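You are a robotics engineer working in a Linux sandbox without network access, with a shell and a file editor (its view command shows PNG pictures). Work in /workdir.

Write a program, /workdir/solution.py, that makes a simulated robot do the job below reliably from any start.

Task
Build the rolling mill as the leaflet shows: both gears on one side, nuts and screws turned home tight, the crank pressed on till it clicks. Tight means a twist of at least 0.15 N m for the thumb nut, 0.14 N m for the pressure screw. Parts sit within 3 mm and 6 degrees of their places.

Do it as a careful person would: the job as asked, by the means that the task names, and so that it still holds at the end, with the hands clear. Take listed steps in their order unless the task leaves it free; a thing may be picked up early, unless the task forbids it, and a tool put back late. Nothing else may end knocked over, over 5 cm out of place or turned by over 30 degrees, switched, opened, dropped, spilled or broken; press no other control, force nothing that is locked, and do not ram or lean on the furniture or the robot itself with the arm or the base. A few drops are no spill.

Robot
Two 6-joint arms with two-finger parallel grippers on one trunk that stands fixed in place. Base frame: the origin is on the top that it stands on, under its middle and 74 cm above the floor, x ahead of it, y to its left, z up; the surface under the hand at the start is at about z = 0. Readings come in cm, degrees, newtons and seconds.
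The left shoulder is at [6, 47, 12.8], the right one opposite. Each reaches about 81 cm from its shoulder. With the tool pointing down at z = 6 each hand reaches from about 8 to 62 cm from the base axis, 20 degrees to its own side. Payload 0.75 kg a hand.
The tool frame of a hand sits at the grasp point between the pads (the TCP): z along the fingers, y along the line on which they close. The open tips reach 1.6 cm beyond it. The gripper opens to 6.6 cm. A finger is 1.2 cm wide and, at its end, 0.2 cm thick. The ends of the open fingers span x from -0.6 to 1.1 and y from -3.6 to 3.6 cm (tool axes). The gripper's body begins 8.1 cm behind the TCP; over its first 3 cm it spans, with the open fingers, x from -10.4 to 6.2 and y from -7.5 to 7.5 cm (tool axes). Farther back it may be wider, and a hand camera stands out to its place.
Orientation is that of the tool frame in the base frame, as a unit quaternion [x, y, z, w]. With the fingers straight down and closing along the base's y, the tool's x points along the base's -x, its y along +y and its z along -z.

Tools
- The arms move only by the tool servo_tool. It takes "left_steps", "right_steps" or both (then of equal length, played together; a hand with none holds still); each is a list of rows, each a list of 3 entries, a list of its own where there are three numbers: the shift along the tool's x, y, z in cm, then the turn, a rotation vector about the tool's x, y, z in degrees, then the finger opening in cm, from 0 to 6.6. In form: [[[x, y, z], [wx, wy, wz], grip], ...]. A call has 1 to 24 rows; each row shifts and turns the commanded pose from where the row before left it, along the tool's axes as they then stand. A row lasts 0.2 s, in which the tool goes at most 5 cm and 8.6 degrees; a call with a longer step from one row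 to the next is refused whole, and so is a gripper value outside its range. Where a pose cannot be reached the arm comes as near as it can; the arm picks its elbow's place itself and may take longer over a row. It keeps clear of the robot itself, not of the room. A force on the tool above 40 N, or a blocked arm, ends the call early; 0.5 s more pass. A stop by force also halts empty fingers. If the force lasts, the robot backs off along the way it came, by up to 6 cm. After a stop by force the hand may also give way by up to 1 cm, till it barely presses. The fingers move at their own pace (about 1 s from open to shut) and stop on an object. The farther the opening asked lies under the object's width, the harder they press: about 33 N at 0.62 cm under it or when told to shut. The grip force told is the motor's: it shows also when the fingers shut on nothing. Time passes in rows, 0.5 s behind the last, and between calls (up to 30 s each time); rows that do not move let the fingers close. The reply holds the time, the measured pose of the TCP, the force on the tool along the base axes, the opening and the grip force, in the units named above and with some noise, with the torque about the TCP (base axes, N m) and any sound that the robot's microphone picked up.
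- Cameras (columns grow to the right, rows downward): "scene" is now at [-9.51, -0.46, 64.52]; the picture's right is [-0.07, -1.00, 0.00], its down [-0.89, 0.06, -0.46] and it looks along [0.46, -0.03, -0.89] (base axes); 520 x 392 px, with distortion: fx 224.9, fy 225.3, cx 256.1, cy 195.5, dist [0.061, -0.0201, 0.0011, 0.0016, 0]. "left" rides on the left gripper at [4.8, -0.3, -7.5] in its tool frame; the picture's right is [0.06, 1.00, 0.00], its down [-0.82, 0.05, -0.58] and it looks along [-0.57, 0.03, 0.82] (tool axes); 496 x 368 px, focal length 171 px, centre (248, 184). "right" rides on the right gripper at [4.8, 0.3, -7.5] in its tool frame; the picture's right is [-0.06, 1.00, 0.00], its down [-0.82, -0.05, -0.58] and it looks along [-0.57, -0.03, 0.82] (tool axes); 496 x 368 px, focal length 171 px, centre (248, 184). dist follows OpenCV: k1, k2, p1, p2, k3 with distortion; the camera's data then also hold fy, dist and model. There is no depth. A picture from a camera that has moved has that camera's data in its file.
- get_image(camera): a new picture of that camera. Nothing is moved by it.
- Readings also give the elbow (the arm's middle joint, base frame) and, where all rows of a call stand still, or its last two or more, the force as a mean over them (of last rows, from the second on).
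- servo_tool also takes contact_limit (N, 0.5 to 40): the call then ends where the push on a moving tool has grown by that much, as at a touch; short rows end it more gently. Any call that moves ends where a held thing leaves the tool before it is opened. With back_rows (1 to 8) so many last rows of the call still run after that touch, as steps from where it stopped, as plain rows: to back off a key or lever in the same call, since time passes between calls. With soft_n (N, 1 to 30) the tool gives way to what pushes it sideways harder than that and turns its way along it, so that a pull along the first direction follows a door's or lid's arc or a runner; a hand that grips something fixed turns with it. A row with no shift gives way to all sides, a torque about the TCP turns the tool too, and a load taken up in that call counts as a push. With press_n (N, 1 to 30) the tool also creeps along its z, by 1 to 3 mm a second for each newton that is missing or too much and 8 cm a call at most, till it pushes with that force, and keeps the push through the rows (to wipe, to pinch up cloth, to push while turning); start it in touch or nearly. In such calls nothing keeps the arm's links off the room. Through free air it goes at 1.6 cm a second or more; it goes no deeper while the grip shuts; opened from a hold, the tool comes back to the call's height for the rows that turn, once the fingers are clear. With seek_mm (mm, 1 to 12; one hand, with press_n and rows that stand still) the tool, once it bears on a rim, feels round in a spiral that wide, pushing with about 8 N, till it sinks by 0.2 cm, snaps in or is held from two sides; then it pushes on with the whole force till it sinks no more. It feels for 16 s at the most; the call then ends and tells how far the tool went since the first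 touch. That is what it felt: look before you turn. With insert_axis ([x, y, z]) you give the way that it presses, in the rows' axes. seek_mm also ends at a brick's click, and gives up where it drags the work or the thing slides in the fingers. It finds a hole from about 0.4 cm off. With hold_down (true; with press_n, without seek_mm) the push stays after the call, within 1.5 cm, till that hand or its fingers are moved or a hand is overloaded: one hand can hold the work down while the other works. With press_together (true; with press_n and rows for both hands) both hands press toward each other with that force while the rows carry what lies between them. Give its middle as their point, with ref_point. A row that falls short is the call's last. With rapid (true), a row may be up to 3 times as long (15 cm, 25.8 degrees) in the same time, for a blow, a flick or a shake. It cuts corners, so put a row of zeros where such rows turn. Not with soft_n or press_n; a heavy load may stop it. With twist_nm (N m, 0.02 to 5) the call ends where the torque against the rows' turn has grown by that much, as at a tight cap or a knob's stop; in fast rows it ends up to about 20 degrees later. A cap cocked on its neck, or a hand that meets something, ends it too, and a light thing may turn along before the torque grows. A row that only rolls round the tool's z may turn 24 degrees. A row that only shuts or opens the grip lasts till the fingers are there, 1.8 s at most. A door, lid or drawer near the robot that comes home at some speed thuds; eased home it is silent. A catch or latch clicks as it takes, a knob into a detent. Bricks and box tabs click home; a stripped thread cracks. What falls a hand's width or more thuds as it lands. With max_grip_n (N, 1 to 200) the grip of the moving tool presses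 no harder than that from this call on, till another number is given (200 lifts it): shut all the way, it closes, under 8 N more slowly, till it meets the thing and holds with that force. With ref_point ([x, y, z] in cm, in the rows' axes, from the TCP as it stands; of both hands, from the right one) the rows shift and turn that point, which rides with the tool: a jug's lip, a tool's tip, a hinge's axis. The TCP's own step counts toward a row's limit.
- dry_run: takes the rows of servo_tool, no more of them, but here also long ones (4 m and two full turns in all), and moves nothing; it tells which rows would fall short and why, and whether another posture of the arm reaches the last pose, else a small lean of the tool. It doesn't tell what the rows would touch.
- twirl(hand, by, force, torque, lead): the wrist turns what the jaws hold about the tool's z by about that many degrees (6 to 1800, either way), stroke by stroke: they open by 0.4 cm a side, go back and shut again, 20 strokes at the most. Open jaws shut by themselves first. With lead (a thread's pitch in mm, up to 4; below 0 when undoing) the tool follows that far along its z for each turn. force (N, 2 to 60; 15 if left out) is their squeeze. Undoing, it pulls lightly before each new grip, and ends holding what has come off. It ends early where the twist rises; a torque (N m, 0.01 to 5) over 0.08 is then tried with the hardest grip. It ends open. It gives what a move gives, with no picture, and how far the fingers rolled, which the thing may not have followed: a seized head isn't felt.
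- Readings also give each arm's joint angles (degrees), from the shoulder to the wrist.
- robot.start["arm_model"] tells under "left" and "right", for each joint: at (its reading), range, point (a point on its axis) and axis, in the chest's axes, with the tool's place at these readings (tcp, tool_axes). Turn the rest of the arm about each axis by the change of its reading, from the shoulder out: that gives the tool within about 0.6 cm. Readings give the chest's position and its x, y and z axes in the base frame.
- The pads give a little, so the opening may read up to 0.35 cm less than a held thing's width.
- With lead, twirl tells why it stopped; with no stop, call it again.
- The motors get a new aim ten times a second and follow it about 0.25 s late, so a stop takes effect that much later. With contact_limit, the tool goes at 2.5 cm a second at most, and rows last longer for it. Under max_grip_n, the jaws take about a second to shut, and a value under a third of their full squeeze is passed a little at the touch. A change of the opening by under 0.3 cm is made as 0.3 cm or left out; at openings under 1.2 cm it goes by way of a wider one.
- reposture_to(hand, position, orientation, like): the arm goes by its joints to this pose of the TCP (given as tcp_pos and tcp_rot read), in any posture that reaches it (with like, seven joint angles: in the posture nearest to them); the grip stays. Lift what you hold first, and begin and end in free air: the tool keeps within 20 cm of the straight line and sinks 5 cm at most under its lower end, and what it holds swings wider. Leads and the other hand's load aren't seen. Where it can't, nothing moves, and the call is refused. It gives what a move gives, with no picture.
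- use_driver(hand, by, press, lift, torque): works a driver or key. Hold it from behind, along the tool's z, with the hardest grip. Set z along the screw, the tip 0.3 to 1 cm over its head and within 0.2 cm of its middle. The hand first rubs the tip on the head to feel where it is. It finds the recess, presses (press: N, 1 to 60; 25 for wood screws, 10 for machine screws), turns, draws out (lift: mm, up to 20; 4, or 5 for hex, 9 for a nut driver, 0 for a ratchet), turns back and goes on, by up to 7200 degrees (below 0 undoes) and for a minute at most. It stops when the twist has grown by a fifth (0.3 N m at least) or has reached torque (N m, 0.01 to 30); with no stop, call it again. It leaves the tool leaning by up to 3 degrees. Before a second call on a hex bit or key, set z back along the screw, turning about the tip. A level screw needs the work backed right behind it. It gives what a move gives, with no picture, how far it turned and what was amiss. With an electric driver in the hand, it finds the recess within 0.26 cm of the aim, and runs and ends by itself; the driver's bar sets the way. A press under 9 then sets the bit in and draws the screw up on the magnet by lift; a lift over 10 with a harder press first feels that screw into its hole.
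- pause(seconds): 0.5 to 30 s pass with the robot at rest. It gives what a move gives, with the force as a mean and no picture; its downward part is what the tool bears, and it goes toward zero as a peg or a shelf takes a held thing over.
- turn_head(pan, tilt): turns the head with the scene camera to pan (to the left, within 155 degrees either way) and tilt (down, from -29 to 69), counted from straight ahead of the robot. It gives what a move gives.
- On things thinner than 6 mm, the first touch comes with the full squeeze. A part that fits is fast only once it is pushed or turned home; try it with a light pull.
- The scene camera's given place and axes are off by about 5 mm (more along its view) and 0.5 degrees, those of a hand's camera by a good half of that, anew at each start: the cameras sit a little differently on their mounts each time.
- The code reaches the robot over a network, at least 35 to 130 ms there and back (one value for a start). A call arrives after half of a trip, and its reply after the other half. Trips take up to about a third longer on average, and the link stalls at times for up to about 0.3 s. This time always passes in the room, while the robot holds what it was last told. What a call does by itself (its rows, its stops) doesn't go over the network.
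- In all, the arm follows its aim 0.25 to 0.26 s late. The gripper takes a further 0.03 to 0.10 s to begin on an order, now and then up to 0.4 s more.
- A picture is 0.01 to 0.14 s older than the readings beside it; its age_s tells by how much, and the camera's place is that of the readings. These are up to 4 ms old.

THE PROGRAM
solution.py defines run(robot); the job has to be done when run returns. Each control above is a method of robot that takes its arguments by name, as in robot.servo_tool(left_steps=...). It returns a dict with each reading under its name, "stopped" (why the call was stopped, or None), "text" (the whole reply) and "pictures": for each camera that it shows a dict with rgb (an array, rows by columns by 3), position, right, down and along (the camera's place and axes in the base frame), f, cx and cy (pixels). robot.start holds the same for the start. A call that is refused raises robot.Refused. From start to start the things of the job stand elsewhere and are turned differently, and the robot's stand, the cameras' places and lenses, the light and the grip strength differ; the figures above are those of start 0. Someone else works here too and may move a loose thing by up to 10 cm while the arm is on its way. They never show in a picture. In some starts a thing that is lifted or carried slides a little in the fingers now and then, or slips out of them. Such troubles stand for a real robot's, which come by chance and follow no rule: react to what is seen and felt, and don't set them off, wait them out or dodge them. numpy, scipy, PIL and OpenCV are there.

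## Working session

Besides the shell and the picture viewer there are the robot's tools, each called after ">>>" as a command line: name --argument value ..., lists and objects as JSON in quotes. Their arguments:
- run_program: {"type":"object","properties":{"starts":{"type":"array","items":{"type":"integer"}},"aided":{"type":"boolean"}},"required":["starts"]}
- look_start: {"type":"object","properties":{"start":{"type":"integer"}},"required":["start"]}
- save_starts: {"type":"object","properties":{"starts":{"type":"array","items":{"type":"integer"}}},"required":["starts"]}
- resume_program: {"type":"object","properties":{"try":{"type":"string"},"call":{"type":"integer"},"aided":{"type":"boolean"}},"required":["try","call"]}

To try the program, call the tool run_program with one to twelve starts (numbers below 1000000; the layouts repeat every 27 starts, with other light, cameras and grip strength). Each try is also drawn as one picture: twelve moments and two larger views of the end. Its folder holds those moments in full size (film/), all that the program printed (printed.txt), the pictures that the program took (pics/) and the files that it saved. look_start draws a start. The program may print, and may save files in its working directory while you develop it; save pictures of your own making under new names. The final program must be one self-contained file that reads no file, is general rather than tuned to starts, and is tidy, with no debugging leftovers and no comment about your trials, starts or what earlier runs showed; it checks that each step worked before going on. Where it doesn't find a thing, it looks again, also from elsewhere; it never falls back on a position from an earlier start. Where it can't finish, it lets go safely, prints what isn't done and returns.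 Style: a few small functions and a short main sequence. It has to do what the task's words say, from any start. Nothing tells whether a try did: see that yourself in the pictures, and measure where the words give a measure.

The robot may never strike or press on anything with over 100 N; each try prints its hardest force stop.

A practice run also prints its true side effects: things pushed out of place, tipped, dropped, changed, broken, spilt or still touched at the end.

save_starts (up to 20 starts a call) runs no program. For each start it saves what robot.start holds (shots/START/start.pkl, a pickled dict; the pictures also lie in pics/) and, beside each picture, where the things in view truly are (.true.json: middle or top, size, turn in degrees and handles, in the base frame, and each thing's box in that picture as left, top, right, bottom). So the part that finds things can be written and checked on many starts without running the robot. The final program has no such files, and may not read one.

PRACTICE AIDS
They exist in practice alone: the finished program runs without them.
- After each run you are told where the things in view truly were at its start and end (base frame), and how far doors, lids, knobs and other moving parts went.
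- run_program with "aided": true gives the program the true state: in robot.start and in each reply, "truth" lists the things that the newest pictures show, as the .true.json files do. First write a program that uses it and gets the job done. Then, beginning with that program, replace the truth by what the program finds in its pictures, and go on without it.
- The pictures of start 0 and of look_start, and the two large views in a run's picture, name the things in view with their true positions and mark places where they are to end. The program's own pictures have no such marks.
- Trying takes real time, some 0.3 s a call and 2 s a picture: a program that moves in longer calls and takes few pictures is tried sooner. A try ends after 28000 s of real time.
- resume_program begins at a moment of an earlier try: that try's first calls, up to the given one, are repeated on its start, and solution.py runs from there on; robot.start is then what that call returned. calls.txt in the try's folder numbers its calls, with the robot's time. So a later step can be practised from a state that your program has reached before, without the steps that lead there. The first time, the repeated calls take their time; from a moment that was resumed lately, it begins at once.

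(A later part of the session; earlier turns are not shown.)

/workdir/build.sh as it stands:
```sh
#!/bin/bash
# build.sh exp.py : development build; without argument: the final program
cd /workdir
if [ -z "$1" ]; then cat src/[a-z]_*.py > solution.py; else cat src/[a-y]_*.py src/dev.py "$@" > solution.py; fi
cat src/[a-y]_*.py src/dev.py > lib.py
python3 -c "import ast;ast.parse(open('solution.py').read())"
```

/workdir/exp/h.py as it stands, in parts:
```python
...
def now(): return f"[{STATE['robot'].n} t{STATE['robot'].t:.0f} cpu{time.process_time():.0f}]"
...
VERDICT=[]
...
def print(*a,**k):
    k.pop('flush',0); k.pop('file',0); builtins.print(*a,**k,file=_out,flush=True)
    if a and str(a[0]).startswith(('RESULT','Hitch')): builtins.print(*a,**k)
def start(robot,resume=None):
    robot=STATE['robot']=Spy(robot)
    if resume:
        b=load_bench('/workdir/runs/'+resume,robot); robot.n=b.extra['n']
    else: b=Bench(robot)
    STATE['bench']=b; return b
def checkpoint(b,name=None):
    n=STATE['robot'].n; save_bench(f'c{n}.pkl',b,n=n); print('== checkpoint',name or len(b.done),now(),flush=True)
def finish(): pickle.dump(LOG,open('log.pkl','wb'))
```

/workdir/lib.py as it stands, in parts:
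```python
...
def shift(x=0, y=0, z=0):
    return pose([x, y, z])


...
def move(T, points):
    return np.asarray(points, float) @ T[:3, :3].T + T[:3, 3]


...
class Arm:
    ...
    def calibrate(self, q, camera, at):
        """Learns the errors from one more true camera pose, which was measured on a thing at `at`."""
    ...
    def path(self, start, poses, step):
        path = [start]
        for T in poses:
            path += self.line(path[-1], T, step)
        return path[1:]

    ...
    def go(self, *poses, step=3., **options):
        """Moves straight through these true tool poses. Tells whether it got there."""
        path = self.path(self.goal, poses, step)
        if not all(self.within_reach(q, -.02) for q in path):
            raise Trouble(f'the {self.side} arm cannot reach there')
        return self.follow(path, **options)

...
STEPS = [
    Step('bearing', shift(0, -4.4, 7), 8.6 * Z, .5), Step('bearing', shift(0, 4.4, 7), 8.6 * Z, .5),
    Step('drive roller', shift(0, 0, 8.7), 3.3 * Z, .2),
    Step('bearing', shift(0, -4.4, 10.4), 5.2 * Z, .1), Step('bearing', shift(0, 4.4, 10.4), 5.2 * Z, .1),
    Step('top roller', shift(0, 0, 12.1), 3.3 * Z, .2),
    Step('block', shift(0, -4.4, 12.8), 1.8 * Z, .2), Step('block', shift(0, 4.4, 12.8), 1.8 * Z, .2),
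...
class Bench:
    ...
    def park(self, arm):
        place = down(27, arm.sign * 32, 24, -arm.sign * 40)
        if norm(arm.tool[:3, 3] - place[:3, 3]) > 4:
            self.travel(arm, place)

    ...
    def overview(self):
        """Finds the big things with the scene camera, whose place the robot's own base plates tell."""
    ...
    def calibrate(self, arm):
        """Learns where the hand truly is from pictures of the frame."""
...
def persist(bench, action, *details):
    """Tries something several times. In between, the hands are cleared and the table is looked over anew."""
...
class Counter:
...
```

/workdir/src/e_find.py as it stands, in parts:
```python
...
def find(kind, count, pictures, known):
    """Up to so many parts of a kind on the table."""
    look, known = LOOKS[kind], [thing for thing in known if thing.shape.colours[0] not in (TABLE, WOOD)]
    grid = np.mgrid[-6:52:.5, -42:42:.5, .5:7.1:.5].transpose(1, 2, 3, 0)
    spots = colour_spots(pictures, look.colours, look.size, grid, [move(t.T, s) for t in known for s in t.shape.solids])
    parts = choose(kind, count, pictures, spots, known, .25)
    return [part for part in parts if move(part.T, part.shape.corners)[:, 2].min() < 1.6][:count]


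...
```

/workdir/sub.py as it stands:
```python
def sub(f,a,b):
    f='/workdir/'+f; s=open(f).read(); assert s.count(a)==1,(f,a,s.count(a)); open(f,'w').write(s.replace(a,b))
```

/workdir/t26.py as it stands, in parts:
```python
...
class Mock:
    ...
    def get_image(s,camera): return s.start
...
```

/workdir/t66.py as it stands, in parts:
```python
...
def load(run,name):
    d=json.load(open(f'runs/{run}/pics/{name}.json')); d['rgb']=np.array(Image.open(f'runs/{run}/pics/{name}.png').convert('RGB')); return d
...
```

View /workdir/v/s156.png

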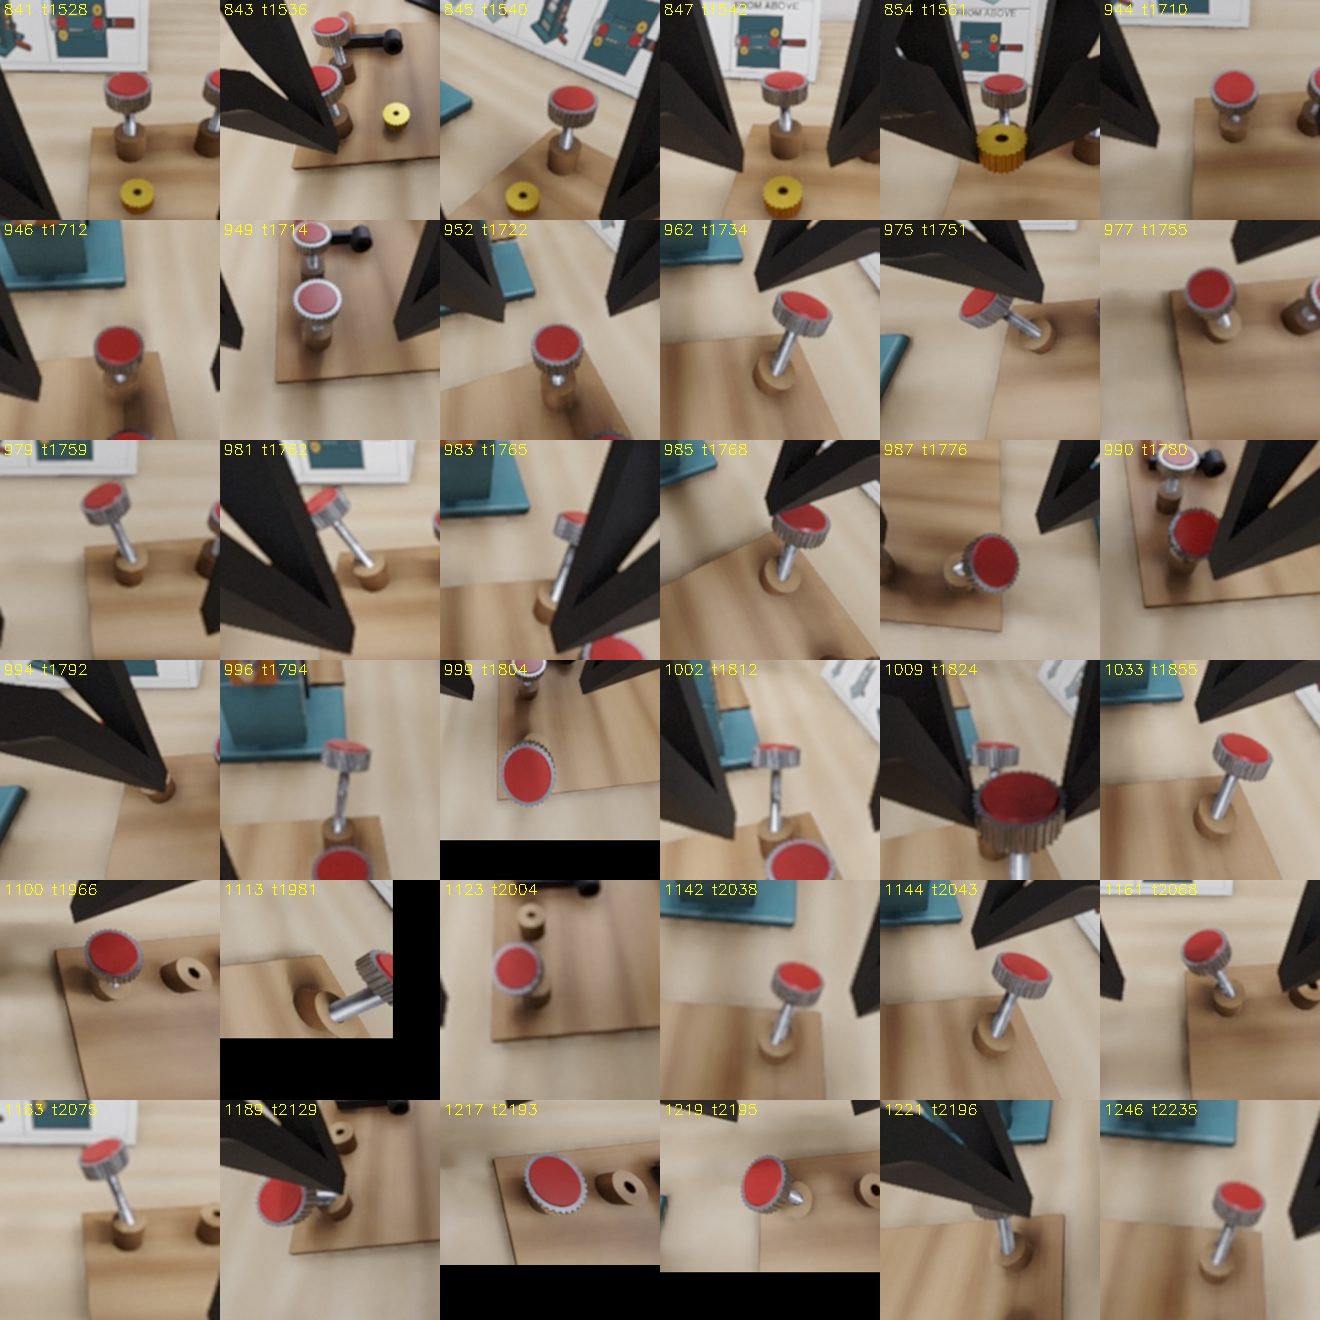

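```bash
cd /workdir && cp solution.py old/solution_1a83bb.py && ls -t exp | head -8 && for f in $(ls -t exp/*.py | head -3); do echo "--- $f"; cat $f; done; cat src/f_plan.py; sed -n 940,975p runs/064_start156/calls.txt
```

```text
esc.py
h.py
peek.py
to8.py
e25.py
e24.py
e23.py
e22.py
--- exp/esc.py
def run(robot):
    import traceback
    b=start(robot,'060_start148/c461.pkl')
    b.loose=[t for t in b.loose if t.kind!='block']+[Thing('block',shift(28,10,0)@turn(z=17))]
    try:
        clear_hands(b)
        persist(b,assemble,7)
        for a in b.arms: b.park(a)
    except Exception: traceback.print_exc(file=_out)
    finish(); print('RESULT',now(),*VERDICT)
--- exp/h.py
# ---- harness: logging wrappers
LOG=[]; STATE={}
def now(): return f"[{STATE['robot'].n} t{STATE['robot'].t:.0f} cpu{time.process_time():.0f}]"
class Spy(Counter):
    t=0
    def __getattr__(s,name):
        f=getattr(s.r,name)
        def g(**k):
            s.n+=1; r=f(**k); s.t=r.get('t',s.t)
            if r.get('truth'): s.truth=r['truth']
            x=said(r) if name!='get_image' else ''
            if r.get('stopped') or any(w in x for w in('sound','heard','short','click','thud','crack','snap')): print('   !',now(),name,r.get('stopped'),x[:330])
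            return r
        return g
def wrap(owner,name,before=None,after=None):
    f=owner[name] if isinstance(owner,dict) else getattr(owner,name)
    def g(*a,**k):
        if before: before(*a,**k)
        try: r=f(*a,**k)
        except Trouble as e: print('   TROUBLE in',name,now(),e); raise
        if after: after(r,*a,**k)
        return r
    if isinstance(owner,dict): owner[name]=g
    else: setattr(owner,name,g)
G_=globals()
NAMES={'bearing':'bronze bearing','block':'pressure block','bridge':'mill bridge','nut':'thumb nut','screw':'pressure screw','crank':'mill crank','frame':'mill frame'}
def true_near(c,kind):
    L=STATE['robot'].truth or []; L=L['things'] if isinstance(L,dict) else L
    return min((t for t in L if t['name']==NAMES.get(kind,kind)),key=lambda t:norm(t['centre']-c),default=None)
def lean_(T): return angle(T[:3,2],-Z)
def note(items,tag): LOG[-1].setdefault('items',[]).extend([(k,np.array(T)) for k,T in items]); LOG[-1]['tag']=tag
def logpic(p,a):
    LOG.append(dict(n=STATE['robot'].n,side=a.side,jpg=cv2.imencode('.jpg',p.rgb,[1,97,cv2.IMWRITE_JPEG_SAMPLING_FACTOR,cv2.IMWRITE_JPEG_SAMPLING_FACTOR_444])[1],T=p.T,tool=p.tool,q=p.q,f=p.f,c=p.c,opening=a.opening,wood=a.wood,mount=a.mount,tag='',truth=STATE['robot'].truth,step=len(STATE['bench'].done) if 'bench' in STATE else -1))
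wrap(Arm,'look',after=logpic)
wrap(Arm,'aim_at',after=lambda r,a,T,*x:print('   aimed',now(),a.offset(T)))
wrap(Bench,'overview',after=lambda r,b:print('overview',now(),*[f'{k} {show(t.T)[[0,1,5]]} {t.score:.2f}' for k,t in b.fixtures.items() if k in FIXTURES]))
wrap(Bench,'calibrate',after=lambda r,b,a:print('calibrated',now(),a.side,len(a.sightings),np.degrees(a.errors[:6]).round(1),a.errors[6:9]))
wrap(Bench,'survey',after=lambda r,b,p:print('survey',now(),*[f'{t.kind[:3]}{t.centre.round(1)}{t.score:.2f}' for t in b.loose]))
def _ex(r,b,a,t): print('  examined',now(),a.side,t.kind,t.centre,'up',t.T[2,:3],round(t.score,2),len(r)); note([(t.kind,t.T)],'examine')
wrap(Bench,'examine',after=_ex)
def _pk(b,c,t,p): print('  pick',now(),c.arm.side,t.kind,'lean %.0f>%.0f cost %.1f'%(lean_(c.start.T@c.grip.G),lean_(c.end.T@c.grip.G),c.cost),'to',c.end.T[:3,3])
wrap(G_,'pick',before=_pk,after=lambda r,b,c,t,p:print('   picked',now(),c.arm.opening,'vs plan',show(c.grip.G@c.arm.load.T)))
def _ml0(a,p): STATE['G']=a.load.T.copy()
def _ml1(r,a,p):
    d=show(inv(STATE['G'])@a.load.T); note([(a.load.kind,p.tool@a.load.T)],'load')
    T=p.tool@a.load.T; t=true_near(move(T,a.load.shape.centre),a.load.kind)
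    print('   load',now(),'moved',d,'est',move(T,a.load.shape.centre),'tilt %.1f'%angle(T[:3,2],Z),*(['TRUE',t['centre'],t['tilt'],t['yaw']] if t else []))
wrap(G_,'measure_load',_ml0,_ml1)
def _sg(r,b,a,st,p):
    r=r[1]; STATE['F']=r; STATE['step']=st; note([('bridged frame' if st.kind in ('nut','screw','crank') else 'frame',r)],'sight')
    if a.load or r is b.frame.T: print('   sight',now(),'top',show(inv(F0@shift(z=15))@r@shift(z=15)),*(['FRAME MOVED',show(b.frame.T)] if r is b.frame.T else []))
wrap(G_,'sight',after=_sg)
wrap(G_,'let_go',before=lambda a,*x,**k:print('   let go',now(),a.load and show(inv(STATE.get('F',F0))@a.tool@a.load.T),a.reply[a.side+'_force']))
def _ho(r,b,st,S):
    T=STATE['best']; t=true_near(move(T,SHAPES[st.kind].centre),st.kind); note([(st.kind,T)],'seat')
    print('   seat',now(),st.kind,len(S),'h%.2f c%.2f'%r,t and (t['centre'],t['yaw'],t['tilt']))
wrap(G_,'best_pose',after=lambda r,*a,**k:STATE.update(best=r[0]))
wrap(G_,'seat',after=_ho)
wrap(G_,'snug',after=lambda r,b,a,st:print('   snug',now(),round(r,3),a.reply[a.side+'_grip_force']))
wrap(G_,'clear_out',before=lambda b,p:print('  clear out',now(),p.kind,p.centre))
wrap(G_,'close_in',after=lambda r,a,T:print('   closed',now(),r,'lean %.0f'%lean_(T),'off',a.offset(T)))
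wrap(G_,'plan_way',after=lambda r,a,room,goal,o,load:load and print('   way',now(),a.tool[:3,3].round(0),*[T[:3,3].round(0) for T in r]))
wrap(G_,'set_aside',before=lambda b,a:print('  set aside',now(),a.side))
VERDICT=[]
def _tr(b,a,g):
    x=b.room(a).arm_gap(a,a.q,max(a.opening,a.grip),a.load)
    if x<-.3: print('   TIGHT START',now(),a.side,'%.2f'%x,a.tool[:3,3])
wrap(Bench,'travel',before=_tr)
def judge(r,b,st):
    fr=true_near(F0[:3,3],'frame'); F=shift(*fr['centre'][:2])@turn(z=(fr['yaw']+180)%180-90) if fr else F0
    c=move(F@st.place,SHAPES[st.kind].centre); t=true_near(c,st.kind); d=norm(t['centre']-c) if t else 99
    ok=d<(1.6 if st.kind=='crank' else 1. if st.kind in KNOBS else .5); print('   JUDGE %.2f'%d,r,'' if ok==r else 'WRONG')
    if ok!=r: VERDICT.append('(WRONG)')
wrap(G_,'inspect',after=judge)
_go=Arm.go
def go_(a,*p,**k):
    r=_go(a,*p,**k)
    if STATE.get('press') and k.get('learn')==0: 
        t=None
        if a.load and STATE.get('watch'): a.look(); t=true_near(a.tool[:3,3],'crank')
        print('     press',now(),a.side,show(inv(STATE['bench'].frame.T)@a.tool@a.load.T) if a.load else move(inv(STATE['bench'].frame.T)@a.tool,TIP),a.reply[a.side+'_force'],a.opening,*([t['centre'],t['yaw'],t['tilt']] if t else []))
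    elif STATE.get('inserting') and k.get('learn')==0 and a.load:
        F=inv(STATE['F']@pose(STATE['step'].place[:3,3])); print('     push',now(),(F@p[-1]@a.load.T)[:3,3],(F@a.tool@a.load.T)[:3,3],a.reply[a.side+'_force'])
    return r
Arm.go=go_
wrap(G_,'insert',before=lambda *a:STATE.update(inserting=1),after=lambda *a:STATE.update(inserting=0))
wrap(G_,'fetch',before=lambda *a:STATE.update(inserting=0))
wrap(G_,'set_fingertips',after=lambda r,b,a,*x:STATE.update(press=1))
def _as(r,b,again,k):
    st=STEPS[k]; STATE['press']=0
    f=true_near(F0[:3,3],'frame'); F=shift(*f['centre'][:2])@turn(z=(f['yaw']+180)%180-90) if f else F0
    c=move(F@st.place,SHAPES[st.kind].centre); t=true_near(c,st.kind); d=norm(t['centre']-c) if t else 99
    if k==13 and t: d=np.hypot(np.hypot(*(t['centre']-move(F,(0,0,8.65)))[::2])-3,t['centre'][1]-c[1]+.1)
    VERDICT.append(f"{st.kind[:2]}{'' if d<.35 else '!%.1f'%d}"); print('   TRUE',t and t['centre'],'off %.2f'%d,'frame',f and (f['centre'],f['yaw'],f['tilt'])); checkpoint(b)
    if d>.6 and STATE.get('strict',True): raise SystemExit
wrap(G_,'assemble',after=_as)
def _fc(r,b,again,k): b.robot.pause(seconds=3); b.arms[1].look(); _as(r,b,again,13)
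wrap(G_,'fit_crank',after=_fc)
wrap(G_,'prepare',after=lambda r,b,a:checkpoint(b))
def _ch(b):
    if STATE['robot'].n>3: checkpoint(b,'trouble'); VERDICT.append('(h)'); STATE['inserting']=STATE['press']=0
    if VERDICT[-4:]==['(h)']*4: raise SystemExit
wrap(G_,'clear_hands',before=_ch)
def full(robot,resume=None,first=None,upto=14):
    import traceback,resource
    b=start(robot,resume); b.__dict__.setdefault('last_seen',{})
    try:
        if not resume: persist(b,prepare)
        for k in range(len(b.done) if first is None else first,upto): persist(b,assemble if k<13 else fit_crank,k)
        for a in b.arms: b.park(a)
    except SystemExit: pass
    except Trouble as e: print('RESULT gave up',e)
    except Exception: traceback.print_exc(file=sys.stdout); checkpoint(b,'crash')
    finish(); print('RESULT',now(),*VERDICT,resource.getrusage(0).ru_maxrss//1024,'MB')
import sys,builtins
_out=open('log.txt','w')
def print(*a,**k):
    k.pop('flush',0); k.pop('file',0); builtins.print(*a,**k,file=_out,flush=True)
    if a and str(a[0]).startswith(('RESULT','Hitch')): builtins.print(*a,**k)
def start(robot,resume=None):
    robot=STATE['robot']=Spy(robot)
    if resume:
        b=load_bench('/workdir/runs/'+resume,robot); robot.n=b.extra['n']
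    else: b=Bench(robot)
    STATE['bench']=b; return b
def checkpoint(b,name=None):
    n=STATE['robot'].n; save_bench(f'c{n}.pkl',b,n=n); print('== checkpoint',name or len(b.done),now(),flush=True)
def finish(): pickle.dump(LOG,open('log.pkl','wb'))
--- exp/peek.py
def run(robot):
    b=start(robot,'059_start148/c460.pkl'); 
    for a in b.arms: a.aim=a.goal=a.q; print(a.side,np.degrees(a.q),show(a.tool),a.reply[a.side+'_force'],a.opening)
    b.arms[1].look(); robot.get_image(camera='scene'); checkpoint(b,'peek'); finish()


# ---------------------------------------------------------------- planning

class Room:
    """Tells how far something is from a set of things."""

    def __init__(self, things):
        self.things, self.bodies = things, [(thing.shape, inv(thing.T), thing.centre) for thing in things]
        self.skin = np.vstack([move(thing.T, thing.shape.skin) for thing in things])

    def distance(self, points, enough=2.):
        for shape, back, centre in self.bodies:
            near = points[((points - centre) ** 2).sum(1) < (shape.radius + enough) ** 2]
            if len(near):
                enough = min(enough, -shape.depth(move(back, near)).max())
        return enough

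    def gap(self, shape, T):
        skin = move(inv(T), self.skin)
        skin = skin[((skin > shape.corners.min(0) - 2) & (skin < shape.corners.max(0) + 2)).all(1)]
        return self.distance(move(T, shape.skin), -shape.depth(skin).max(initial=-2))

    def arm_gap(self, arm, q, opening, load=None):
        """For the hand, what it holds and the forearm. An arm that cannot stand so has none."""
        if not arm.within_reach(q):
            return -9
        tool, shape = arm.tool_at(q, arm.errors), hand(round(opening, 1))
        forearm = self.distance(np.linspace(move(tool, -HAND * Z), arm.elbow(q), 8), 6) - 4
        return min(forearm, arm.gap_to_base(q, shape.skin), self.gap(shape, tool),
                   self.gap(load.shape, tool @ load.T) if load else 2)


PINCHES = {  # where the pads meet a part, the axis along which they close and its width there
    'bearing': [((1.25, 0, 2.85), Y, 2.7), ((0, 0, .55), Y, 2.7), ((0, 0, 1.9), X, 3.11)],
    'block': [((0, 0, 1.95), Y, 2.7), ((0, 0, 1.75), X, 3.11)],
    'drive roller': [((0, .3, 0), X, 3.4)],
    'top roller': [((0, .3, 0), X, 3.4)],
    'bridge': [((0, 0, 1.1), X, 2.72)],
    'nut': [((0, 0, 1.05), Y, 2.2), ((0, 0, 1.65), Y, 2.2), ((0, 0, .55), Y, 2.2)],
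    'screw': [((0, 0, 5.4), Y, 3.), ((1.1, 0, 5.4), Z, 1.2), ((0, 0, 3), Y, .8), ((0, 0, 1.2), Y, .8)],
    'crank': [((3.5, 0, 1.485), Z, .71)],
}
TURNING_PINCHES = {  # these serve only to turn a part over
    'bearing': [((0, 1.1, 2.4), X, 3.8)],
    'block': [((0, 0, 1.1), Y, 2.7), ((0, 1.1, 1.6), X, 3.8)],
    'bridge': [((2.7, 4.4, 1.1), Y, 2.2), ((2.7, 4.4, .5), Y, 2.2)],
    'crank': [((6, 0, 5), X, 2.34)],
}
Grip = namedtuple('Grip', 'G width cost fitting')  # G: the tool in the part's axes; fitting: good for putting it on
Hold = namedtuple('Hold', 'cost T opening')  # T: the part's pose, of those that are alike
Carry = namedtuple('Carry', 'cost arm grip start end', defaults=[None] * 4)
by_cost = attrgetter('cost')


@lru_cache(None)
def grips(kind):
    """All ways to hold a kind of part. Those in which the hand's camera sees it well cost less."""
    part = Room([Thing(kind, pose())])
    ways = []
    for rank, (point, closing, width) in enumerate(PINCHES[kind] + TURNING_PINCHES.get(kind, [])):
        for lean, flip in product(spins(Y, 10), spins(Z, 180)):
            G = axes(point, np.roll(closing, 1), closing) @ lean @ flip @ pose(-PAD)
            in_view = move(inv(G), Z if kind == 'crank' else SHAPES[kind].centre)[0].clip(-1, 1)
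            eye = move(G, CAMERA)
            shank_hidden = kind == 'screw' and SHAPES[kind].hides(eye, [[0, 0, 2.8] + .4 * unit(eye * (1 - Z))])[0]
            fitting = rank < len(PINCHES[kind]) and (kind != 'crank' or in_view > 0)  # the crank's hub has to show
            ways.append(Grip(G, width, .7 * rank + .2 * (1 - in_view) + 1.5 * shank_hidden, fitting))
    return [grip for grip in ways if part.gap(hand(round(grip.width + .3, 1)), grip.G) > 0]


class Site:
    """Where a part lies or goes, `out` being its way out of there, and how it can be held there.

    The hand needs one of the `spares` in opening, the `least` gap to other things and room to draw `back`.
    All costs are weighed by `care`."""

    def __init__(self, kind, T, out, room, spares=(1.4,), least=.05, back=5.5, care=1, alike=None):
        self.kind, self.T, self.out, self.room = kind, T, out, room
        self.spares, self.least, self.back, self.care = spares, least, back, care
        self.poses, self.holds = T @ np.array(alike or LOOKS[kind].alike), {}
        G, costs = np.array([grip.G for grip in grips(kind)]), np.array([grip.cost for grip in grips(kind)])
        lean = np.degrees(np.arccos(np.clip(-G[:, :3, 2] @ self.poses[:, 2, :3].T, -1, 1)))
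        slope = G[:, :3, 1] @ self.poses[:, 2, :3].T
        costs = (lean / 35) ** 2 + 8 * slope ** 2 + costs[:, None]
        self.costs = np.where((lean < 66) & (costs < 9), care * costs, np.inf)

    def clearance(self, arm, tool, opening):
        """The narrowest gap on the hand's way to this pose and on the way out."""
        gap, way_in = 2, [tool @ shift(z=-self.back * k) for k in (0, 1, .3, .6)]
        for T in way_in + [pose(self.out * k / 3) @ tool for k in (1, 2, 3)]:
            q = arm.joints_for(T)
            gap = min(gap, self.room.arm_gap(arm, q, opening)) if arm.within_reach(q, SLACK) else -9
            if gap < self.least:
                break
        return gap

    def reachable(self, arm, k):
        """The holds with grip number k that the arm can reach. Misses and joints near their limits add to the cost."""
        usable, G = self.costs[k] < np.inf, grips(self.kind)[k].G
        for T, cost in zip(self.poses[usable], self.costs[k][usable]):
            q = arm.joints_for(pose(self.out) @ T @ G)
            if arm.within_reach(q, SLACK):
                strain = 3 * np.exp((SLACK - np.minimum(q - LOWEST, HIGHEST - q)) / .12).sum() + (q[5] / 6) ** 2
                yield Hold(cost + self.care * strain + 3 * arm.missed(T @ G), T, 0)

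    def hold(self, arm, k):
        """The best way for this arm to hold the part here with grip number k."""
        if (arm, k) not in self.holds:
            grip, best = grips(self.kind)[k], Hold(np.inf, None, 0)
            for way, (n, spare) in product(sorted(self.reachable(arm, k), key=by_cost), enumerate(self.spares)):
                if way.cost + .3 * n < best.cost - .1:
                    gap = self.clearance(arm, way.T @ grip.G, grip.width + spare)
                    cost = way.cost + .3 * n + 5 * max(.35 - gap, 0) + 25 * max(.05 - gap, 0)
                    if gap >= self.least and cost < best.cost:
                        best = Hold(cost, way.T, grip.width + spare)
            self.holds[arm, k] = best
        return self.holds[arm, k]


def plan_carry(arms, first, second, limit):
    """The best arm and grip that fit both sites, if any cost less than the limit."""
    best, ahead = Carry(limit), second.costs.min(1)
    bounds = first.costs.min(1) + ahead
    for k, arm in product(np.argsort(bounds), arms):
        if bounds[k] < best.cost and first.hold(arm, k).cost + ahead[k] < best.cost:
            cost = first.hold(arm, k).cost + second.hold(arm, k).cost
            if cost < best.cost:
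                best = Carry(cost, arm, grips(first.kind)[k], first.hold(arm, k), second.hold(arm, k))
    return best


def free_places(shape, turns, room, near):
    """Poses for a shape on the bare table: near a point and with room about them first, each in the next few turns."""
    clutter, turns = Room([thing for thing in room.things if thing.kind != 'table']), cycle(turns)
    spots = [(clutter.distance(p + box([0], [0], [.2, 6, 12]), 5), p) for p in lattice((18, 36, 0), 2) + [28, 0, 0]]
    spots = [p for free, p in sorted(spots, key=lambda s: norm(s[1] - near) - 3 * s[0]) if free > 2.5]
    for spot in spots:
        for R in islice(turns, 3):
            T = pose(spot - np.r_[move(R, shape.centre)[:2], move(R, shape.corners)[:, 2].min()]) @ R
            if clutter.gap(shape, T) > 1.2:
                yield T


def resting_places(kind, room, near):
    """Poses in which a part stays when it is let go, the upright ones first."""
    for up in [up for up in LOOKS[kind].ups if up[2] >= 0 and not (kind == 'screw' and up[2])]:
        turns = [turn(z=k * 137.5) @ raised(up) for k in range(34)]
        yield from islice(free_places(SHAPES[kind], turns, room, near), 90)


def prospect(arms, site, goal):
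    """The cost of holding a part at a site so that it could at least be turned as its goal needs."""
    ahead = np.minimum(goal.costs.min(1), Site(goal.kind, goal.T, goal.out, goal.room).costs.min(1) + 10)
    return min(site.hold(arm, k).cost + ahead[k] for arm in arms for k in np.argsort(site.costs.min(1) + ahead)[:8])


def plan_stopover(arms, source, goal, limit):
    """The best carry to a place on the table from where the part can go on to its goal, or at least lies better."""
    best, patience = Carry(limit), np.inf
    for T in resting_places(source.kind, source.room, goal.T[:3, 3]):
        site, patience = Site(source.kind, T, 3 * Z, source.room), patience - 1
        there = plan_carry(arms, source, site, best.cost - goal.costs.min())
        if there.arm:
            onward = plan_carry(arms, goal, site, min(best.cost - there.cost, 20))
            if onward.arm:
                best, patience = there._replace(cost=there.cost + onward.cost), min(patience, 20)
            elif there.cost + 20 < best.cost:
                best = min(best, there._replace(cost=there.cost + 20 + prospect(arms, site, goal)), key=by_cost)
        if patience == 0:
            break
    return best


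def over_the_top(first, last, clear):
    """The poses between two others on the lowest clear way that goes up, across and down, or None."""
    for z in np.arange(min(first[2, 3], last[2, 3]), 36, 3):
        top = [shift(z=z - T[2, 3]) @ T for T in (first, last) if z > T[2, 3] + 1]
        if clear(first, *top, last):
            return top
    return None


def side_step(arm, ways, clear):
    """Adds a way that goes a random step farther than one of these, mostly up and toward the shoulder."""
    for way in [ways[k] for k in RNG.integers(len(ways), size=30)]:
        drift = 2 * Z + 3 * unit(arm.shoulder - way[-1][:3, 3])
        via = pose(RNG.normal(drift, 3)) @ way[-1] @ turn(*RNG.normal(0, 8, 3))
        if clear(way[-1], via):
            ways.append(way + [via])
            return


def plan_way(arm, room, goal, opening, load):
    """Tool poses that lead the arm to the goal clear of everything. Near its ends the way may be as tight as they."""
    start = arm.tool_at(arm.goal, arm.errors)
    gaps = [room.arm_gap(arm, arm.joints_for(T), opening, load) for T in (start, goal)]

    def clear(first, *poses):
        for q in RNG.permutation(arm.path(arm.joints_for(first), poses, 1.2)):
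            distances = norm(arm.tool_at(q, arm.errors)[:3, 3] - [start[:3, 3], goal[:3, 3]])
            if room.arm_gap(arm, q, opening, load) < min(margin, *np.maximum(gaps, -1) - .15 + distances / 8):
                return False
        return True

    for margin in (1.3, .8, .4) if gaps[1] > -.3 else ():
        there, back = [[start]], [[goal]]
        for _ in range(12):
            top = over_the_top(there[-1][-1], back[-1][-1], clear)
            if top is not None:
                return there[-1][1:] + top + back[-1][::-1]
            side_step(arm, there, clear)
            side_step(arm, back, clear)
    raise Trouble(f'the {arm.side} arm has no clear way')
940 1705.3 s servo_tool
941 1707.5 s servo_tool
942 1707.6 s get_image
943 1708.6 s servo_tool
944 1709.6 s servo_tool
945 1710.8 s servo_tool
946 1712.0 s servo_tool
947 1713.2 s servo_tool
948 1714.3 s servo_tool
949 1714.4 s get_image
950 1717.9 s servo_tool
951 1720.7 s servo_tool
952 1721.7 s servo_tool
953 1722.7 s servo_tool
954 1722.7 s get_image
955 1725.5 s servo_tool
956 1727.3 s servo_tool
957 1728.3 s servo_tool
958 1729.3 s servo_tool
959 1730.2 s servo_tool
960 1731.0 s servo_tool
961 1731.1 s get_image
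962 1733.8 s servo_tool
963 1735.6 s servo_tool
964 1737.4 s servo_tool
965 1738.5 s servo_tool
966 1739.5 s servo_tool
967 1740.5 s servo_tool
968 1741.5 s servo_tool
969 1742.9 s servo_tool
970 1744.1 s servo_tool
971 1746.0 s servo_tool
972 1746.0 s get_image
973 1749.0 s servo_tool
974 1749.1 s get_image
975 1751.1 s servo_tool
```

```bash
cd /workdir && cat src/a_geom.py | sed -n 1,153p; cat ed.py; nproc; free -g
```

```text
"""Builds the rolling mill with two arms.

Models of the parts are fitted to the cameras' pictures. Each part is picked up, measured in the fingers, led into the
frame and looked at there before the next one follows. Lengths are in cm; poses are 4x4 matrices.
"""
from collections import namedtuple
from functools import lru_cache
from itertools import chain, cycle, islice, product
from operator import attrgetter

import cv2
import numpy as np
from scipy import ndimage
from scipy.optimize import least_squares
from scipy.spatial import ConvexHull
from scipy.spatial.transform import Rotation

# ---------------------------------------------------------------- geometry

X, Y, Z = np.eye(3)
RNG = np.random.default_rng(0)


class Trouble(Exception):
    """A step did not work."""


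def norm(v):
    return np.linalg.norm(v, axis=-1)


def unit(v):
    return np.asarray(v, float) / np.maximum(norm(v), 1e-12)[..., None]


def pose(p=(0, 0, 0), R=np.eye(3)):
    T = np.eye(4)
    T[:3, :3], T[:3, 3] = R, p
    return T


def twist(d):
    """The pose for a shift and a rotation vector."""
    return pose(d[:3], cv2.Rodrigues(np.array(d[3:], float))[0])


def untwist(T):
    return np.r_[T[:3, 3], Rotation.from_matrix(T[:3, :3]).as_rotvec()]


def shift(x=0, y=0, z=0):
    return pose([x, y, z])


def turn(x=0, y=0, z=0):
    return twist(np.radians([0, 0, 0, x, y, z]))


def inv(T):
    return pose(-T[:3, :3].T @ T[:3, 3], T[:3, :3].T)


def move(T, points):
    return np.asarray(points, float) @ T[:3, :3].T + T[:3, 3]


def spins(axis, step):
    """The turns about an axis, every so many degrees."""
    return [turn(*axis * a) for a in range(0, 360, step)]


def axes(p, z, y):
    """The pose at p with this z axis and its y axis as near to y as can be."""
    x = unit(np.cross(y, z))
    return pose(p, np.c_[x, np.cross(unit(z), x), unit(z)])


def box(xs, ys, zs):
    return np.array([[x, y, z] for x in xs for y in ys for z in zs], float)


def prism(polygon, span, axis):
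    return np.vstack([np.insert(np.array(polygon, float), axis, s, 1) for s in span])


def rod(radii, span, axis=2, at=(0, 0), sides=20):
    """The corners of a round solid that has these radii at these places along an axis."""
    a = np.arange(sides) * 2 * np.pi / sides
    ring = np.c_[np.cos(a), np.sin(a)] * 2 / (1 + np.cos(np.pi / sides))
    return np.vstack([prism(ring * r + at, [s], axis) for r, s in zip(np.broadcast_to(radii, len(span)), span)])


def mirrored(solids, axis):
    return solids + [s * (1 - 2 * np.eye(3)[axis]) for s in solids]


def lattice(reach, step):
    """Points so far apart that reach so far from zero along each axis."""
    return np.stack(np.meshgrid(*(np.arange(-(r // step), r // step + 1) * step for r in reach)), -1).reshape(-1, 3)


def edge_samples(corners, step):
    """Points along a convex solid's edges, each with the edge's direction and the normals of its two faces."""
    hull = ConvexHull(corners)
    normals = hull.equations[:, :3]
    for (f, k), g in np.ndenumerate(hull.neighbors):
        if g > f and normals[f] @ normals[g] < .9999:
            a, b = corners[np.delete(hull.simplices[f], k)]
            n = max(1, round(norm(b - a) / step))
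            yield from ([a + (i + .5) / n * (b - a), unit(b - a), normals[f], normals[g]] for i in range(n))


class Shape:
    """A union of convex solids, each of one colour, with points sampled along its edges."""

    def __init__(self, solids, colours=0, step=.2):
        self.solids, self.corners, self.colours = solids, np.vstack(solids), np.broadcast_to(colours, len(solids))
        self.centre = (self.corners.min(0) + self.corners.max(0)) / 2
        self.radius = norm(self.corners - self.centre).max()
        self.planes = [np.unique(ConvexHull(corners).equations.round(5), axis=0) for corners in solids]
        self.edges = self.unburied(np.array([edge for corners in solids for edge in edge_samples(corners, step)]))
        self.skin = np.vstack([self.corners, self.edges[:, 0]])
        self.girth = len(self.seen_from(self.centre + [20, 30, 60])[0])

    def unburied(self, edges):
        """The edge samples that are neither inside another solid nor on a flush seam."""
        p, _, n1, n2 = edges.transpose(1, 0, 2)
        cos = (n1 * n2).sum(1)[:, None]
        d1, d2 = .02 * unit(cos * n1 - n2), .02 * unit(cos * n2 - n1)
        c1, c2, e1, e2 = (self.depth(p + d) > 0 for d in (d1 + n1 / 200, d2 + n2 / 200, n1 / 40 - d1, n2 / 40 - d2))
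        return edges[(~c1 & ~c2) | (~c1 & e1) | (~c2 & e2)]

    def depth(self, points):
        """How deep each point lies inside (negative outside)."""
        return np.max([-(points @ q[:, :3].T + q[:, 3]).max(1) for q in self.planes], 0)

    def hides(self, eye, points):
        """For each point, whether the shape is in the way from the eye to it."""
        points, hit = np.asarray(points), np.zeros(len(points), bool)
        for q in self.planes:
            rate = (points - eye) @ q[:, :3].T
            t = -(q[:, :3] @ eye + q[:, 3] + .015) / np.where(np.abs(rate) < 1e-9, 1e-9, rate)
            hit |= np.where(rate < 0, t, 0).max(1).clip(0) < np.where(rate >= 0, t, 1).min(1).clip(max=1)
        return hit

    def seen_from(self, eye):
        """The edge samples that show from there, and which of them are rims."""
        p, _, n1, n2 = self.edges.transpose(1, 0, 2)
        a, b = (n1 * (eye - p)).sum(1), (n2 * (eye - p)).sum(1)
        k = np.flatnonzero((a * b < 0) | (((n1 * n2).sum(1) < .7) & (np.maximum(a, b) > 0)))
        k = k[~self.hides(eye, p[k])]
        return self.edges[k], (a * b < 0)[k]

from sub import sub
sub('src/h_skills.py','''    """Lowers what the hand holds onto a free spot of the table, tilted as it is, but each time elsewhere."""
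    room, load, opening = bench.room(arm), arm.load, arm.opening + 1.4
    turns = [turn(z=yaw) @ pose(R=(arm.tool @ load.T)[:3, :3]) for yaw in RNG.permutation([0, 45, -45, 90, -90])]
    for T in free_places(load.shape, turns, room, [29, RNG.uniform(5, 25) * arm.sign, 0]):
''','''    """Lowers the load onto a free spot of the table, each time elsewhere: tilted as it is, or with the hand upright."""
    room, load, opening = bench.room(arm), arm.load, arm.opening + 1.4
    yaws, near = RNG.permutation([0, 45, -45, 90, -90]), [29, RNG.uniform(5, 25) * arm.sign, 0]
    tilts = [pose(R=(tool @ load.T)[:3, :3]) for tool in (arm.tool, down(0, 0, 0))]
    for T in chain(*(free_places(load.shape, [turn(z=yaw) @ R for yaw in yaws], room, near) for R in tilts)):
''')
sub('src/a_geom.py','from itertools import cycle,','from itertools import chain, cycle,')
2
               total        used        free      shared  buff/cache   available
Mem:               3           0           3           0           0           3
Swap:              0           0           0
```

```bash
cd /workdir && python3 - <<'E'
import glob,os
r='runs/064_start156'
L=[l.split() for l in open(r+'/calls.txt')]
print(len(L),L[-1]); from collections import Counter; print(Counter(l[3] for l in L if len(l)>3))
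g=[(int(l[0]),float(l[1])) for l in L if len(l)>3 and l[3]=='get_image']
p=sorted((int(os.path.basename(f).split('_')[0]),os.path.basename(f)) for f in glob.glob(r+'/pics/*.png'))[3:]
print(len(g),len(p))
for a,b in zip(g,p):
    if 930<b[0]<1300: print(a,b[1],end=' | ')
E
```

```text
2846 ['2846', '5053.8', 's', 'servo_tool']
Counter({'servo_tool': 1922, 'get_image': 924})
924 924
(884, 1598.8) 944_right.png | (886, 1603.0) 946_right.png | (889, 1610.8) 949_right.png | (892, 1619.5) 952_right.png | (900, 1629.4) 960_scene.png | (902, 1634.1) 962_right.png | (904, 1637.1) 964_right.png | (908, 1642.7) 968_right.png | (911, 1647.7) 971_right.png | (913, 1649.2) 973_right.png | (915, 1650.5) 975_right.png | (917, 1652.5) 977_right.png | (919, 1654.0) 979_right.png | (921, 1655.3) 981_right.png | (923, 1659.4) 983_right.png | (925, 1661.1) 985_right.png | (927, 1666.3) 987_right.png | (930, 1677.2) 990_right.png | (932, 1678.8) 992_right.png | (934, 1686.9) 994_right.png | (936, 1691.0) 996_right.png | (939, 1698.9) 999_right.png | (942, 1707.6) 1002_right.png | (949, 1714.4) 1009_right.png | (954, 1722.7) 1015_right.png | (961, 1731.1) 1022_right.png | (972, 1746.0) 1033_right.png | (974, 1749.1) 1035_right.png | (978, 1754.7) 1039_right.png | (982, 1762.2) 1043_right.png | (990, 1779.9) 1051_right.png | (995, 1792.0) 1056_right.png | (1000, 1804.1) 1061_right.png | (1005, 1816.0) 1067_right.png | (1011, 1825.7) 1073_right.png | (1034, 1854.7) 1096_right.png | (1038, 1859.7) 1100_right.png | (1041, 1862.7) 1103_right.png | (1044, 1865.4) 1106_right.png | (1047, 1868.2) 1109_right.png | (1051, 1874.0) 1113_right.png | (1054, 1877.8) 1116_right.png | (1056, 1883.0) 1118_right.png | (1061, 1896.1) 1123_right.png | (1065, 1908.7) 1128_left.png | (1067, 1910.0) 1130_left.png |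 (1069, 1912.2) 1132_left.png | (1071, 1915.1) 1134_left.png | (1073, 1918.9) 1136_left.png | (1075, 1922.0) 1138_left.png | (1079, 1932.0) 1142_right.png | (1081, 1933.3) 1144_right.png | (1083, 1935.5) 1146_right.png | (1087, 1940.5) 1150_right.png | (1089, 1944.4) 1152_right.png | (1091, 1947.8) 1154_right.png | (1095, 1960.2) 1158_right.png | (1098, 1964.0) 1161_right.png | (1100, 1965.5) 1163_right.png | (1104, 1969.9) 1167_right.png | (1108, 1973.7) 1171_right.png | (1111, 1977.0) 1174_right.png | (1113, 1981.0) 1176_right.png | (1116, 1984.4) 1179_right.png | (1120, 1992.3) 1183_right.png | (1124, 2004.2) 1187_right.png | (1126, 2006.8) 1189_right.png | (1128, 2016.1) 1192_right.png | (1132, 2020.2) 1196_right.png | (1136, 2026.0) 1200_right.png | (1138, 2031.4) 1202_scene.png | (1140, 2035.5) 1204_left.png | (1142, 2038.4) 1206_left.png | (1146, 2044.1) 1210_left.png | (1149, 2051.5) 1213_right.png | (1151, 2053.6) 1215_right.png | (1153, 2055.9) 1217_right.png | (1155, 2057.4) 1219_right.png | (1157, 2061.4) 1221_right.png | (1159, 2063.1) 1223_right.png | (1161, 2068.3) 1225_right.png | (1165, 2080.3) 1229_right.png | (1168, 2096.5) 1232_left.png | (1170, 2097.8) 1234_left.png | (1172, 2099.9) 1236_left.png | (1174, 2102.9) 1238_left.png | (1176, 2106.8) 1240_left.png | (1178, 2110.0) 1242_left.png | (1182, 2120.6) 1246_right.png | (1184, 2121.9) 1248_right.png | (1186, 2124.2) 1250_right.png | (1190, 2129.2) 1254_right.png | (1192, 2133.1) 1256_right.png | (1194, 2136.4) 1258_right.png | (1196, 2147.2) 1261_right.png | (1198, 2149.5) 1263_right.png | (1200, 2151.4) 1265_right.png | (1202, 2153.4) 1267_right.png | (1204, 2155.7) 1269_right.png | (1206, 2159.7) 1271_right.png | (1208, 2162.4) 1273_right.png | (1211, 2168.5) 1276_right.png | (1214, 2179.4) 1279_right.png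 | (1216, 2181.4) 1281_right.png | (1218, 2193.0) 1283_right.png | (1220, 2195.2) 1285_right.png | (1222, 2196.5) 1287_right.png | (1224, 2198.3) 1289_right.png | (1226, 2199.8) 1291_right.png | (1228, 2201.1) 1293_right.png | (1230, 2205.0) 1295_right.png | (1232, 2206.9) 1297_right.png | (1234, 2212.1) 1299_right.png | 
```

```bash
cd /workdir && cat sub.py && cat > ed.py <<'E'
from sub import sub
sub('src/e_find.py','''    """Up to so many parts of a kind on the table."""
''','''    """Up to so many parts of a kind on the table. One that is propped up on something has to show clearly."""
''')
sub('src/e_find.py','''    return [part for part in parts if move(part.T, part.shape.corners)[:, 2].min() < 1.6][:count]
''','''    low = [part for part in parts if move(part.T, part.shape.corners)[:, 2].min() < 1.6]
    return (low + [part for part in parts if part not in low and part.score > .4])[:count]
''')
E
python3 ed.py && cat > exp/s156.py <<'E'
def run(robot):
    import traceback
    b=start(robot); STATE['robot'].n=1034; b.done=STEPS[:12]
    try:
        arm=b.arms[1]; arm.go(shift(z=6)@arm.tool,step=1.5)
        b.overview()
        for a in b.arms[::-1]: b.park(a)
        b.overview()
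        for a in b.arms: b.calibrate(a)
        checkpoint(b)
        b.last_seen['screw']=np.array([24.,-16,8])
        persist(b,assemble,12)
        for a in b.arms: b.park(a)
    except SystemExit: pass
    except Exception: traceback.print_exc(file=_out)
    finish(); print('RESULT',now(),*VERDICT)
E
./build.sh exp/h.py exp/s156.py; sed -n 1005,1036p runs/064_start156/calls.txt | tr '\n' ';'
```

```text
def sub(f,a,b):
    f='/workdir/'+f; s=open(f).read(); assert s.count(a)==1,(f,a,s.count(a)); open(f,'w').write(s.replace(a,b))
1005 1816.0 s get_image;1006 1818.6 s servo_tool;1007 1819.8 s servo_tool;1008 1822.8 s servo_tool;1009 1823.8 s servo_tool;1010 1825.4 s servo_tool;1011 1825.7 s get_image;1012 1828.3 s servo_tool;1013 1830.2 s servo_tool;1014 1832.0 s servo_tool;1015 1833.5 s servo_tool;1016 1835.3 s servo_tool;1017 1837.1 s servo_tool;1018 1838.3 s servo_tool;1019 1839.3 s servo_tool;1020 1840.1 s servo_tool;1021 1840.9 s servo_tool;1022 1841.8 s servo_tool;1023 1842.6 s servo_tool;1024 1843.3 s servo_tool;1025 1844.1 s servo_tool;1026 1844.9 s servo_tool;1027 1845.7 s servo_tool;1028 1846.7 s servo_tool;1029 1847.8 s servo_tool;1030 1849.0 s servo_tool;1031 1851.0 s servo_tool;1032 1853.5 s servo_tool;1033 1854.7 s servo_tool;1034 1854.7 s get_image;1035 1856.4 s servo_tool;1036 1858.2 s servo_tool;
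```

>>> resume_program --try "064_start156" --call 1033 --aided true

```text
start 156: the program crashed; ended at 1855 s after 0 calls; force stops 0; side effects: none; picture: runs/065_start156/film.png
truly, at the start (base frame, cm): bronze bearing middle [1.8, -19.9, 2.5], turned 110.0 degrees; bronze bearing middle [3.3, -25.4, 2.5], turned 149.0 degrees; bronze bearing middle [4.9, -33.7, 2.5], turned 57.0 degrees; bronze bearing middle [11.3, -10.4, 1.3], turned -89.0 degrees; pressure block middle [9.0, -23.5, 1.9], turned 104.0 degrees; pressure block middle [13.6, -31.6, 1.9], turned -158.0 degrees; drive roller middle [4.5, 20.0, 2.9], turned -72.0 degrees; top roller middle [10.9, 21.2, 2.9], turned -74.0 degrees; mill bridge middle [20.7, 27.0, 1.7], turned 78.0 degrees; thumb nut middle [18.9, -16.7, 1.5], turned 133.0 degrees; pressure screw middle [23.8, -16.3, 3.8], turned 92.0 degrees; thumb nut middle [17.9, -21.7, 1.5], turned 92.0 degrees; pressure screw middle [24.1, -22.7, 3.8], turned 92.0 degrees; mill crank middle [21.8, -29.9, 2.0], turned 2.0 degrees; fittings board middle [14.6, -23.9, 1.5], turned -88.0 degrees; roller board middle [13.0, 20.6, 1.6], turned -88.0 degrees
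truly, at the end (base frame, cm): bronze bearing middle [17.5, 6.4, 8.7], turned -90.0 degrees; bronze bearing middle [17.5, -2.4, 8.7], turned 89.0 degrees; bronze bearing middle [17.5, -2.4, 12.2], turned -90.0 degrees; drive roller middle [17.5, 1.8, 8.6], turned -93.0 degrees; top roller middle [17.5, 2.7, 12.0], turned -93.0 degrees; mill bridge middle [17.5, 1.9, 16.5], turned 90.0 degrees; thumb nut middle [14.9, 6.4, 17.7], turned -170.0 degrees; pressure screw middle [24.2, -15.5, 5.2], turned 93.0 degrees; pressure screw middle [17.5, -2.5, 18.1], turned 73.0 degrees; mill crank middle [21.8, -29.9, 2.0], turned 2.0 degrees; mill frame middle [17.5, 2.0, 8.9], turned -90.0 degrees; rolling mill leaflet middle [47.8, 1.9, 13.3], turned -93.0 degrees; roller board middle [13.0, 20.6, 1.6], turned -88.0 degrees; fittings board middle [14.6, -23.9, 1.5], turned -88.0 degrees
Traceback (most recent call last):
  File "solution.py", line 1859, in run
    b=start(robot); STATE['robot'].n=1034; b.done=STEPS[:12]
  File "solution.py", line 1852, in start
    else: b=Bench(robot)
            ~~~~~^^^^^^^
  File "solution.py", line 1080, in __init__
    self.arms = [Arm(robot, side, self.last_seen) for side in ('left', 'right')]
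                 ~~~^^^^^^^^^^^^^^^^^^^^^^^^^^^^^
  File "solution.py", line 502, in __init__
    self.told_mount = self.mount = inv(self.forward(self.q)) @ Picture(robot.start['pictures'][side]).T
                                                                       ~~~~~~~~~~~~~~~~~~~~~~~^^^^^^
KeyError: 'left'
```

```bash
cd /workdir && python3 - <<'E'
s=open('exp/s156.py').read()
s=s.replace("    b=start(robot);","""    pics={s:robot.get_image(camera=s)['pictures'][s] for s in('left','right')}
    robot.start['pictures']=pics
    if 'arm_model' not in robot.start: robot.start['arm_model']=pickle.load(open('/workdir/shots/0/start.pkl','rb'))['arm_model']
    b=start(robot);""")
open('exp/s156.py','w').write(s)
E
./build.sh exp/h.py exp/s156.py; cat exp/s156.py
```

```text
def run(robot):
    import traceback
    pics={s:robot.get_image(camera=s)['pictures'][s] for s in('left','right')}
    robot.start['pictures']=pics
    if 'arm_model' not in robot.start: robot.start['arm_model']=pickle.load(open('/workdir/shots/0/start.pkl','rb'))['arm_model']
    b=start(robot); STATE['robot'].n=1034; b.done=STEPS[:12]
    try:
        arm=b.arms[1]; arm.go(shift(z=6)@arm.tool,step=1.5)
        b.overview()
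        for a in b.arms[::-1]: b.park(a)
        b.overview()
        for a in b.arms: b.calibrate(a)
        checkpoint(b)
        b.last_seen['screw']=np.array([24.,-16,8])
        persist(b,assemble,12)
        for a in b.arms: b.park(a)
    except SystemExit: pass
    except Exception: traceback.print_exc(file=_out)
    finish(); print('RESULT',now(),*VERDICT)
```

>>> resume_program --try "064_start156" --call 1033 --aided true

```text
start 156: the program ran to its end; ended at 1855 s after 2 calls; force stops 0; side effects: none; picture: runs/066_start156/film.png
truly, at the start (base frame, cm): bronze bearing middle [1.8, -19.9, 2.5], turned 110.0 degrees; bronze bearing middle [3.3, -25.4, 2.5], turned 149.0 degrees; bronze bearing middle [4.9, -33.7, 2.5], turned 57.0 degrees; bronze bearing middle [11.3, -10.4, 1.3], turned -89.0 degrees; pressure block middle [9.0, -23.5, 1.9], turned 104.0 degrees; pressure block middle [13.6, -31.6, 1.9], turned -158.0 degrees; drive roller middle [4.5, 20.0, 2.9], turned -72.0 degrees; top roller middle [10.9, 21.2, 2.9], turned -74.0 degrees; mill bridge middle [20.7, 27.0, 1.7], turned 78.0 degrees; thumb nut middle [18.9, -16.7, 1.5], turned 133.0 degrees; pressure screw middle [23.8, -16.3, 3.8], turned 92.0 degrees; thumb nut middle [17.9, -21.7, 1.5], turned 92.0 degrees; pressure screw middle [24.1, -22.7, 3.8], turned 92.0 degrees; mill crank middle [21.8, -29.9, 2.0], turned 2.0 degrees; fittings board middle [14.6, -23.9, 1.5], turned -88.0 degrees; roller board middle [13.0, 20.6, 1.6], turned -88.0 degrees
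truly, at the end (base frame, cm): bronze bearing middle [17.5, 6.4, 8.7], turned -90.0 degrees; bronze bearing middle [17.5, -2.4, 8.7], turned 89.0 degrees; bronze bearing middle [17.5, 6.4, 12.2], turned -90.0 degrees; bronze bearing middle [17.5, -2.4, 12.2], turned -90.0 degrees; drive roller middle [17.5, 1.8, 8.6], turned -93.0 degrees; top roller middle [17.5, 2.7, 12.0], turned -93.0 degrees; mill bridge middle [17.5, 1.9, 16.5], turned 90.0 degrees; thumb nut middle [14.9, 6.4, 17.7], turned -170.0 degrees; pressure screw middle [24.2, -15.5, 5.2], turned 93.0 degrees; pressure screw middle [17.5, -2.5, 18.1], turned 73.0 degrees; mill crank middle [21.8, -29.9, 2.0], turned 2.0 degrees; mill frame middle [17.5, 2.0, 8.9], turned -90.0 degrees; rolling mill leaflet middle [47.8, 1.9, 13.3], turned -93.0 degrees; roller board middle [13.0, 20.6, 1.6], turned -88.0 degrees; fittings board middle [14.6, -23.9, 1.5], turned -88.0 degrees
RESULT [1034 t0 cpu1]
```

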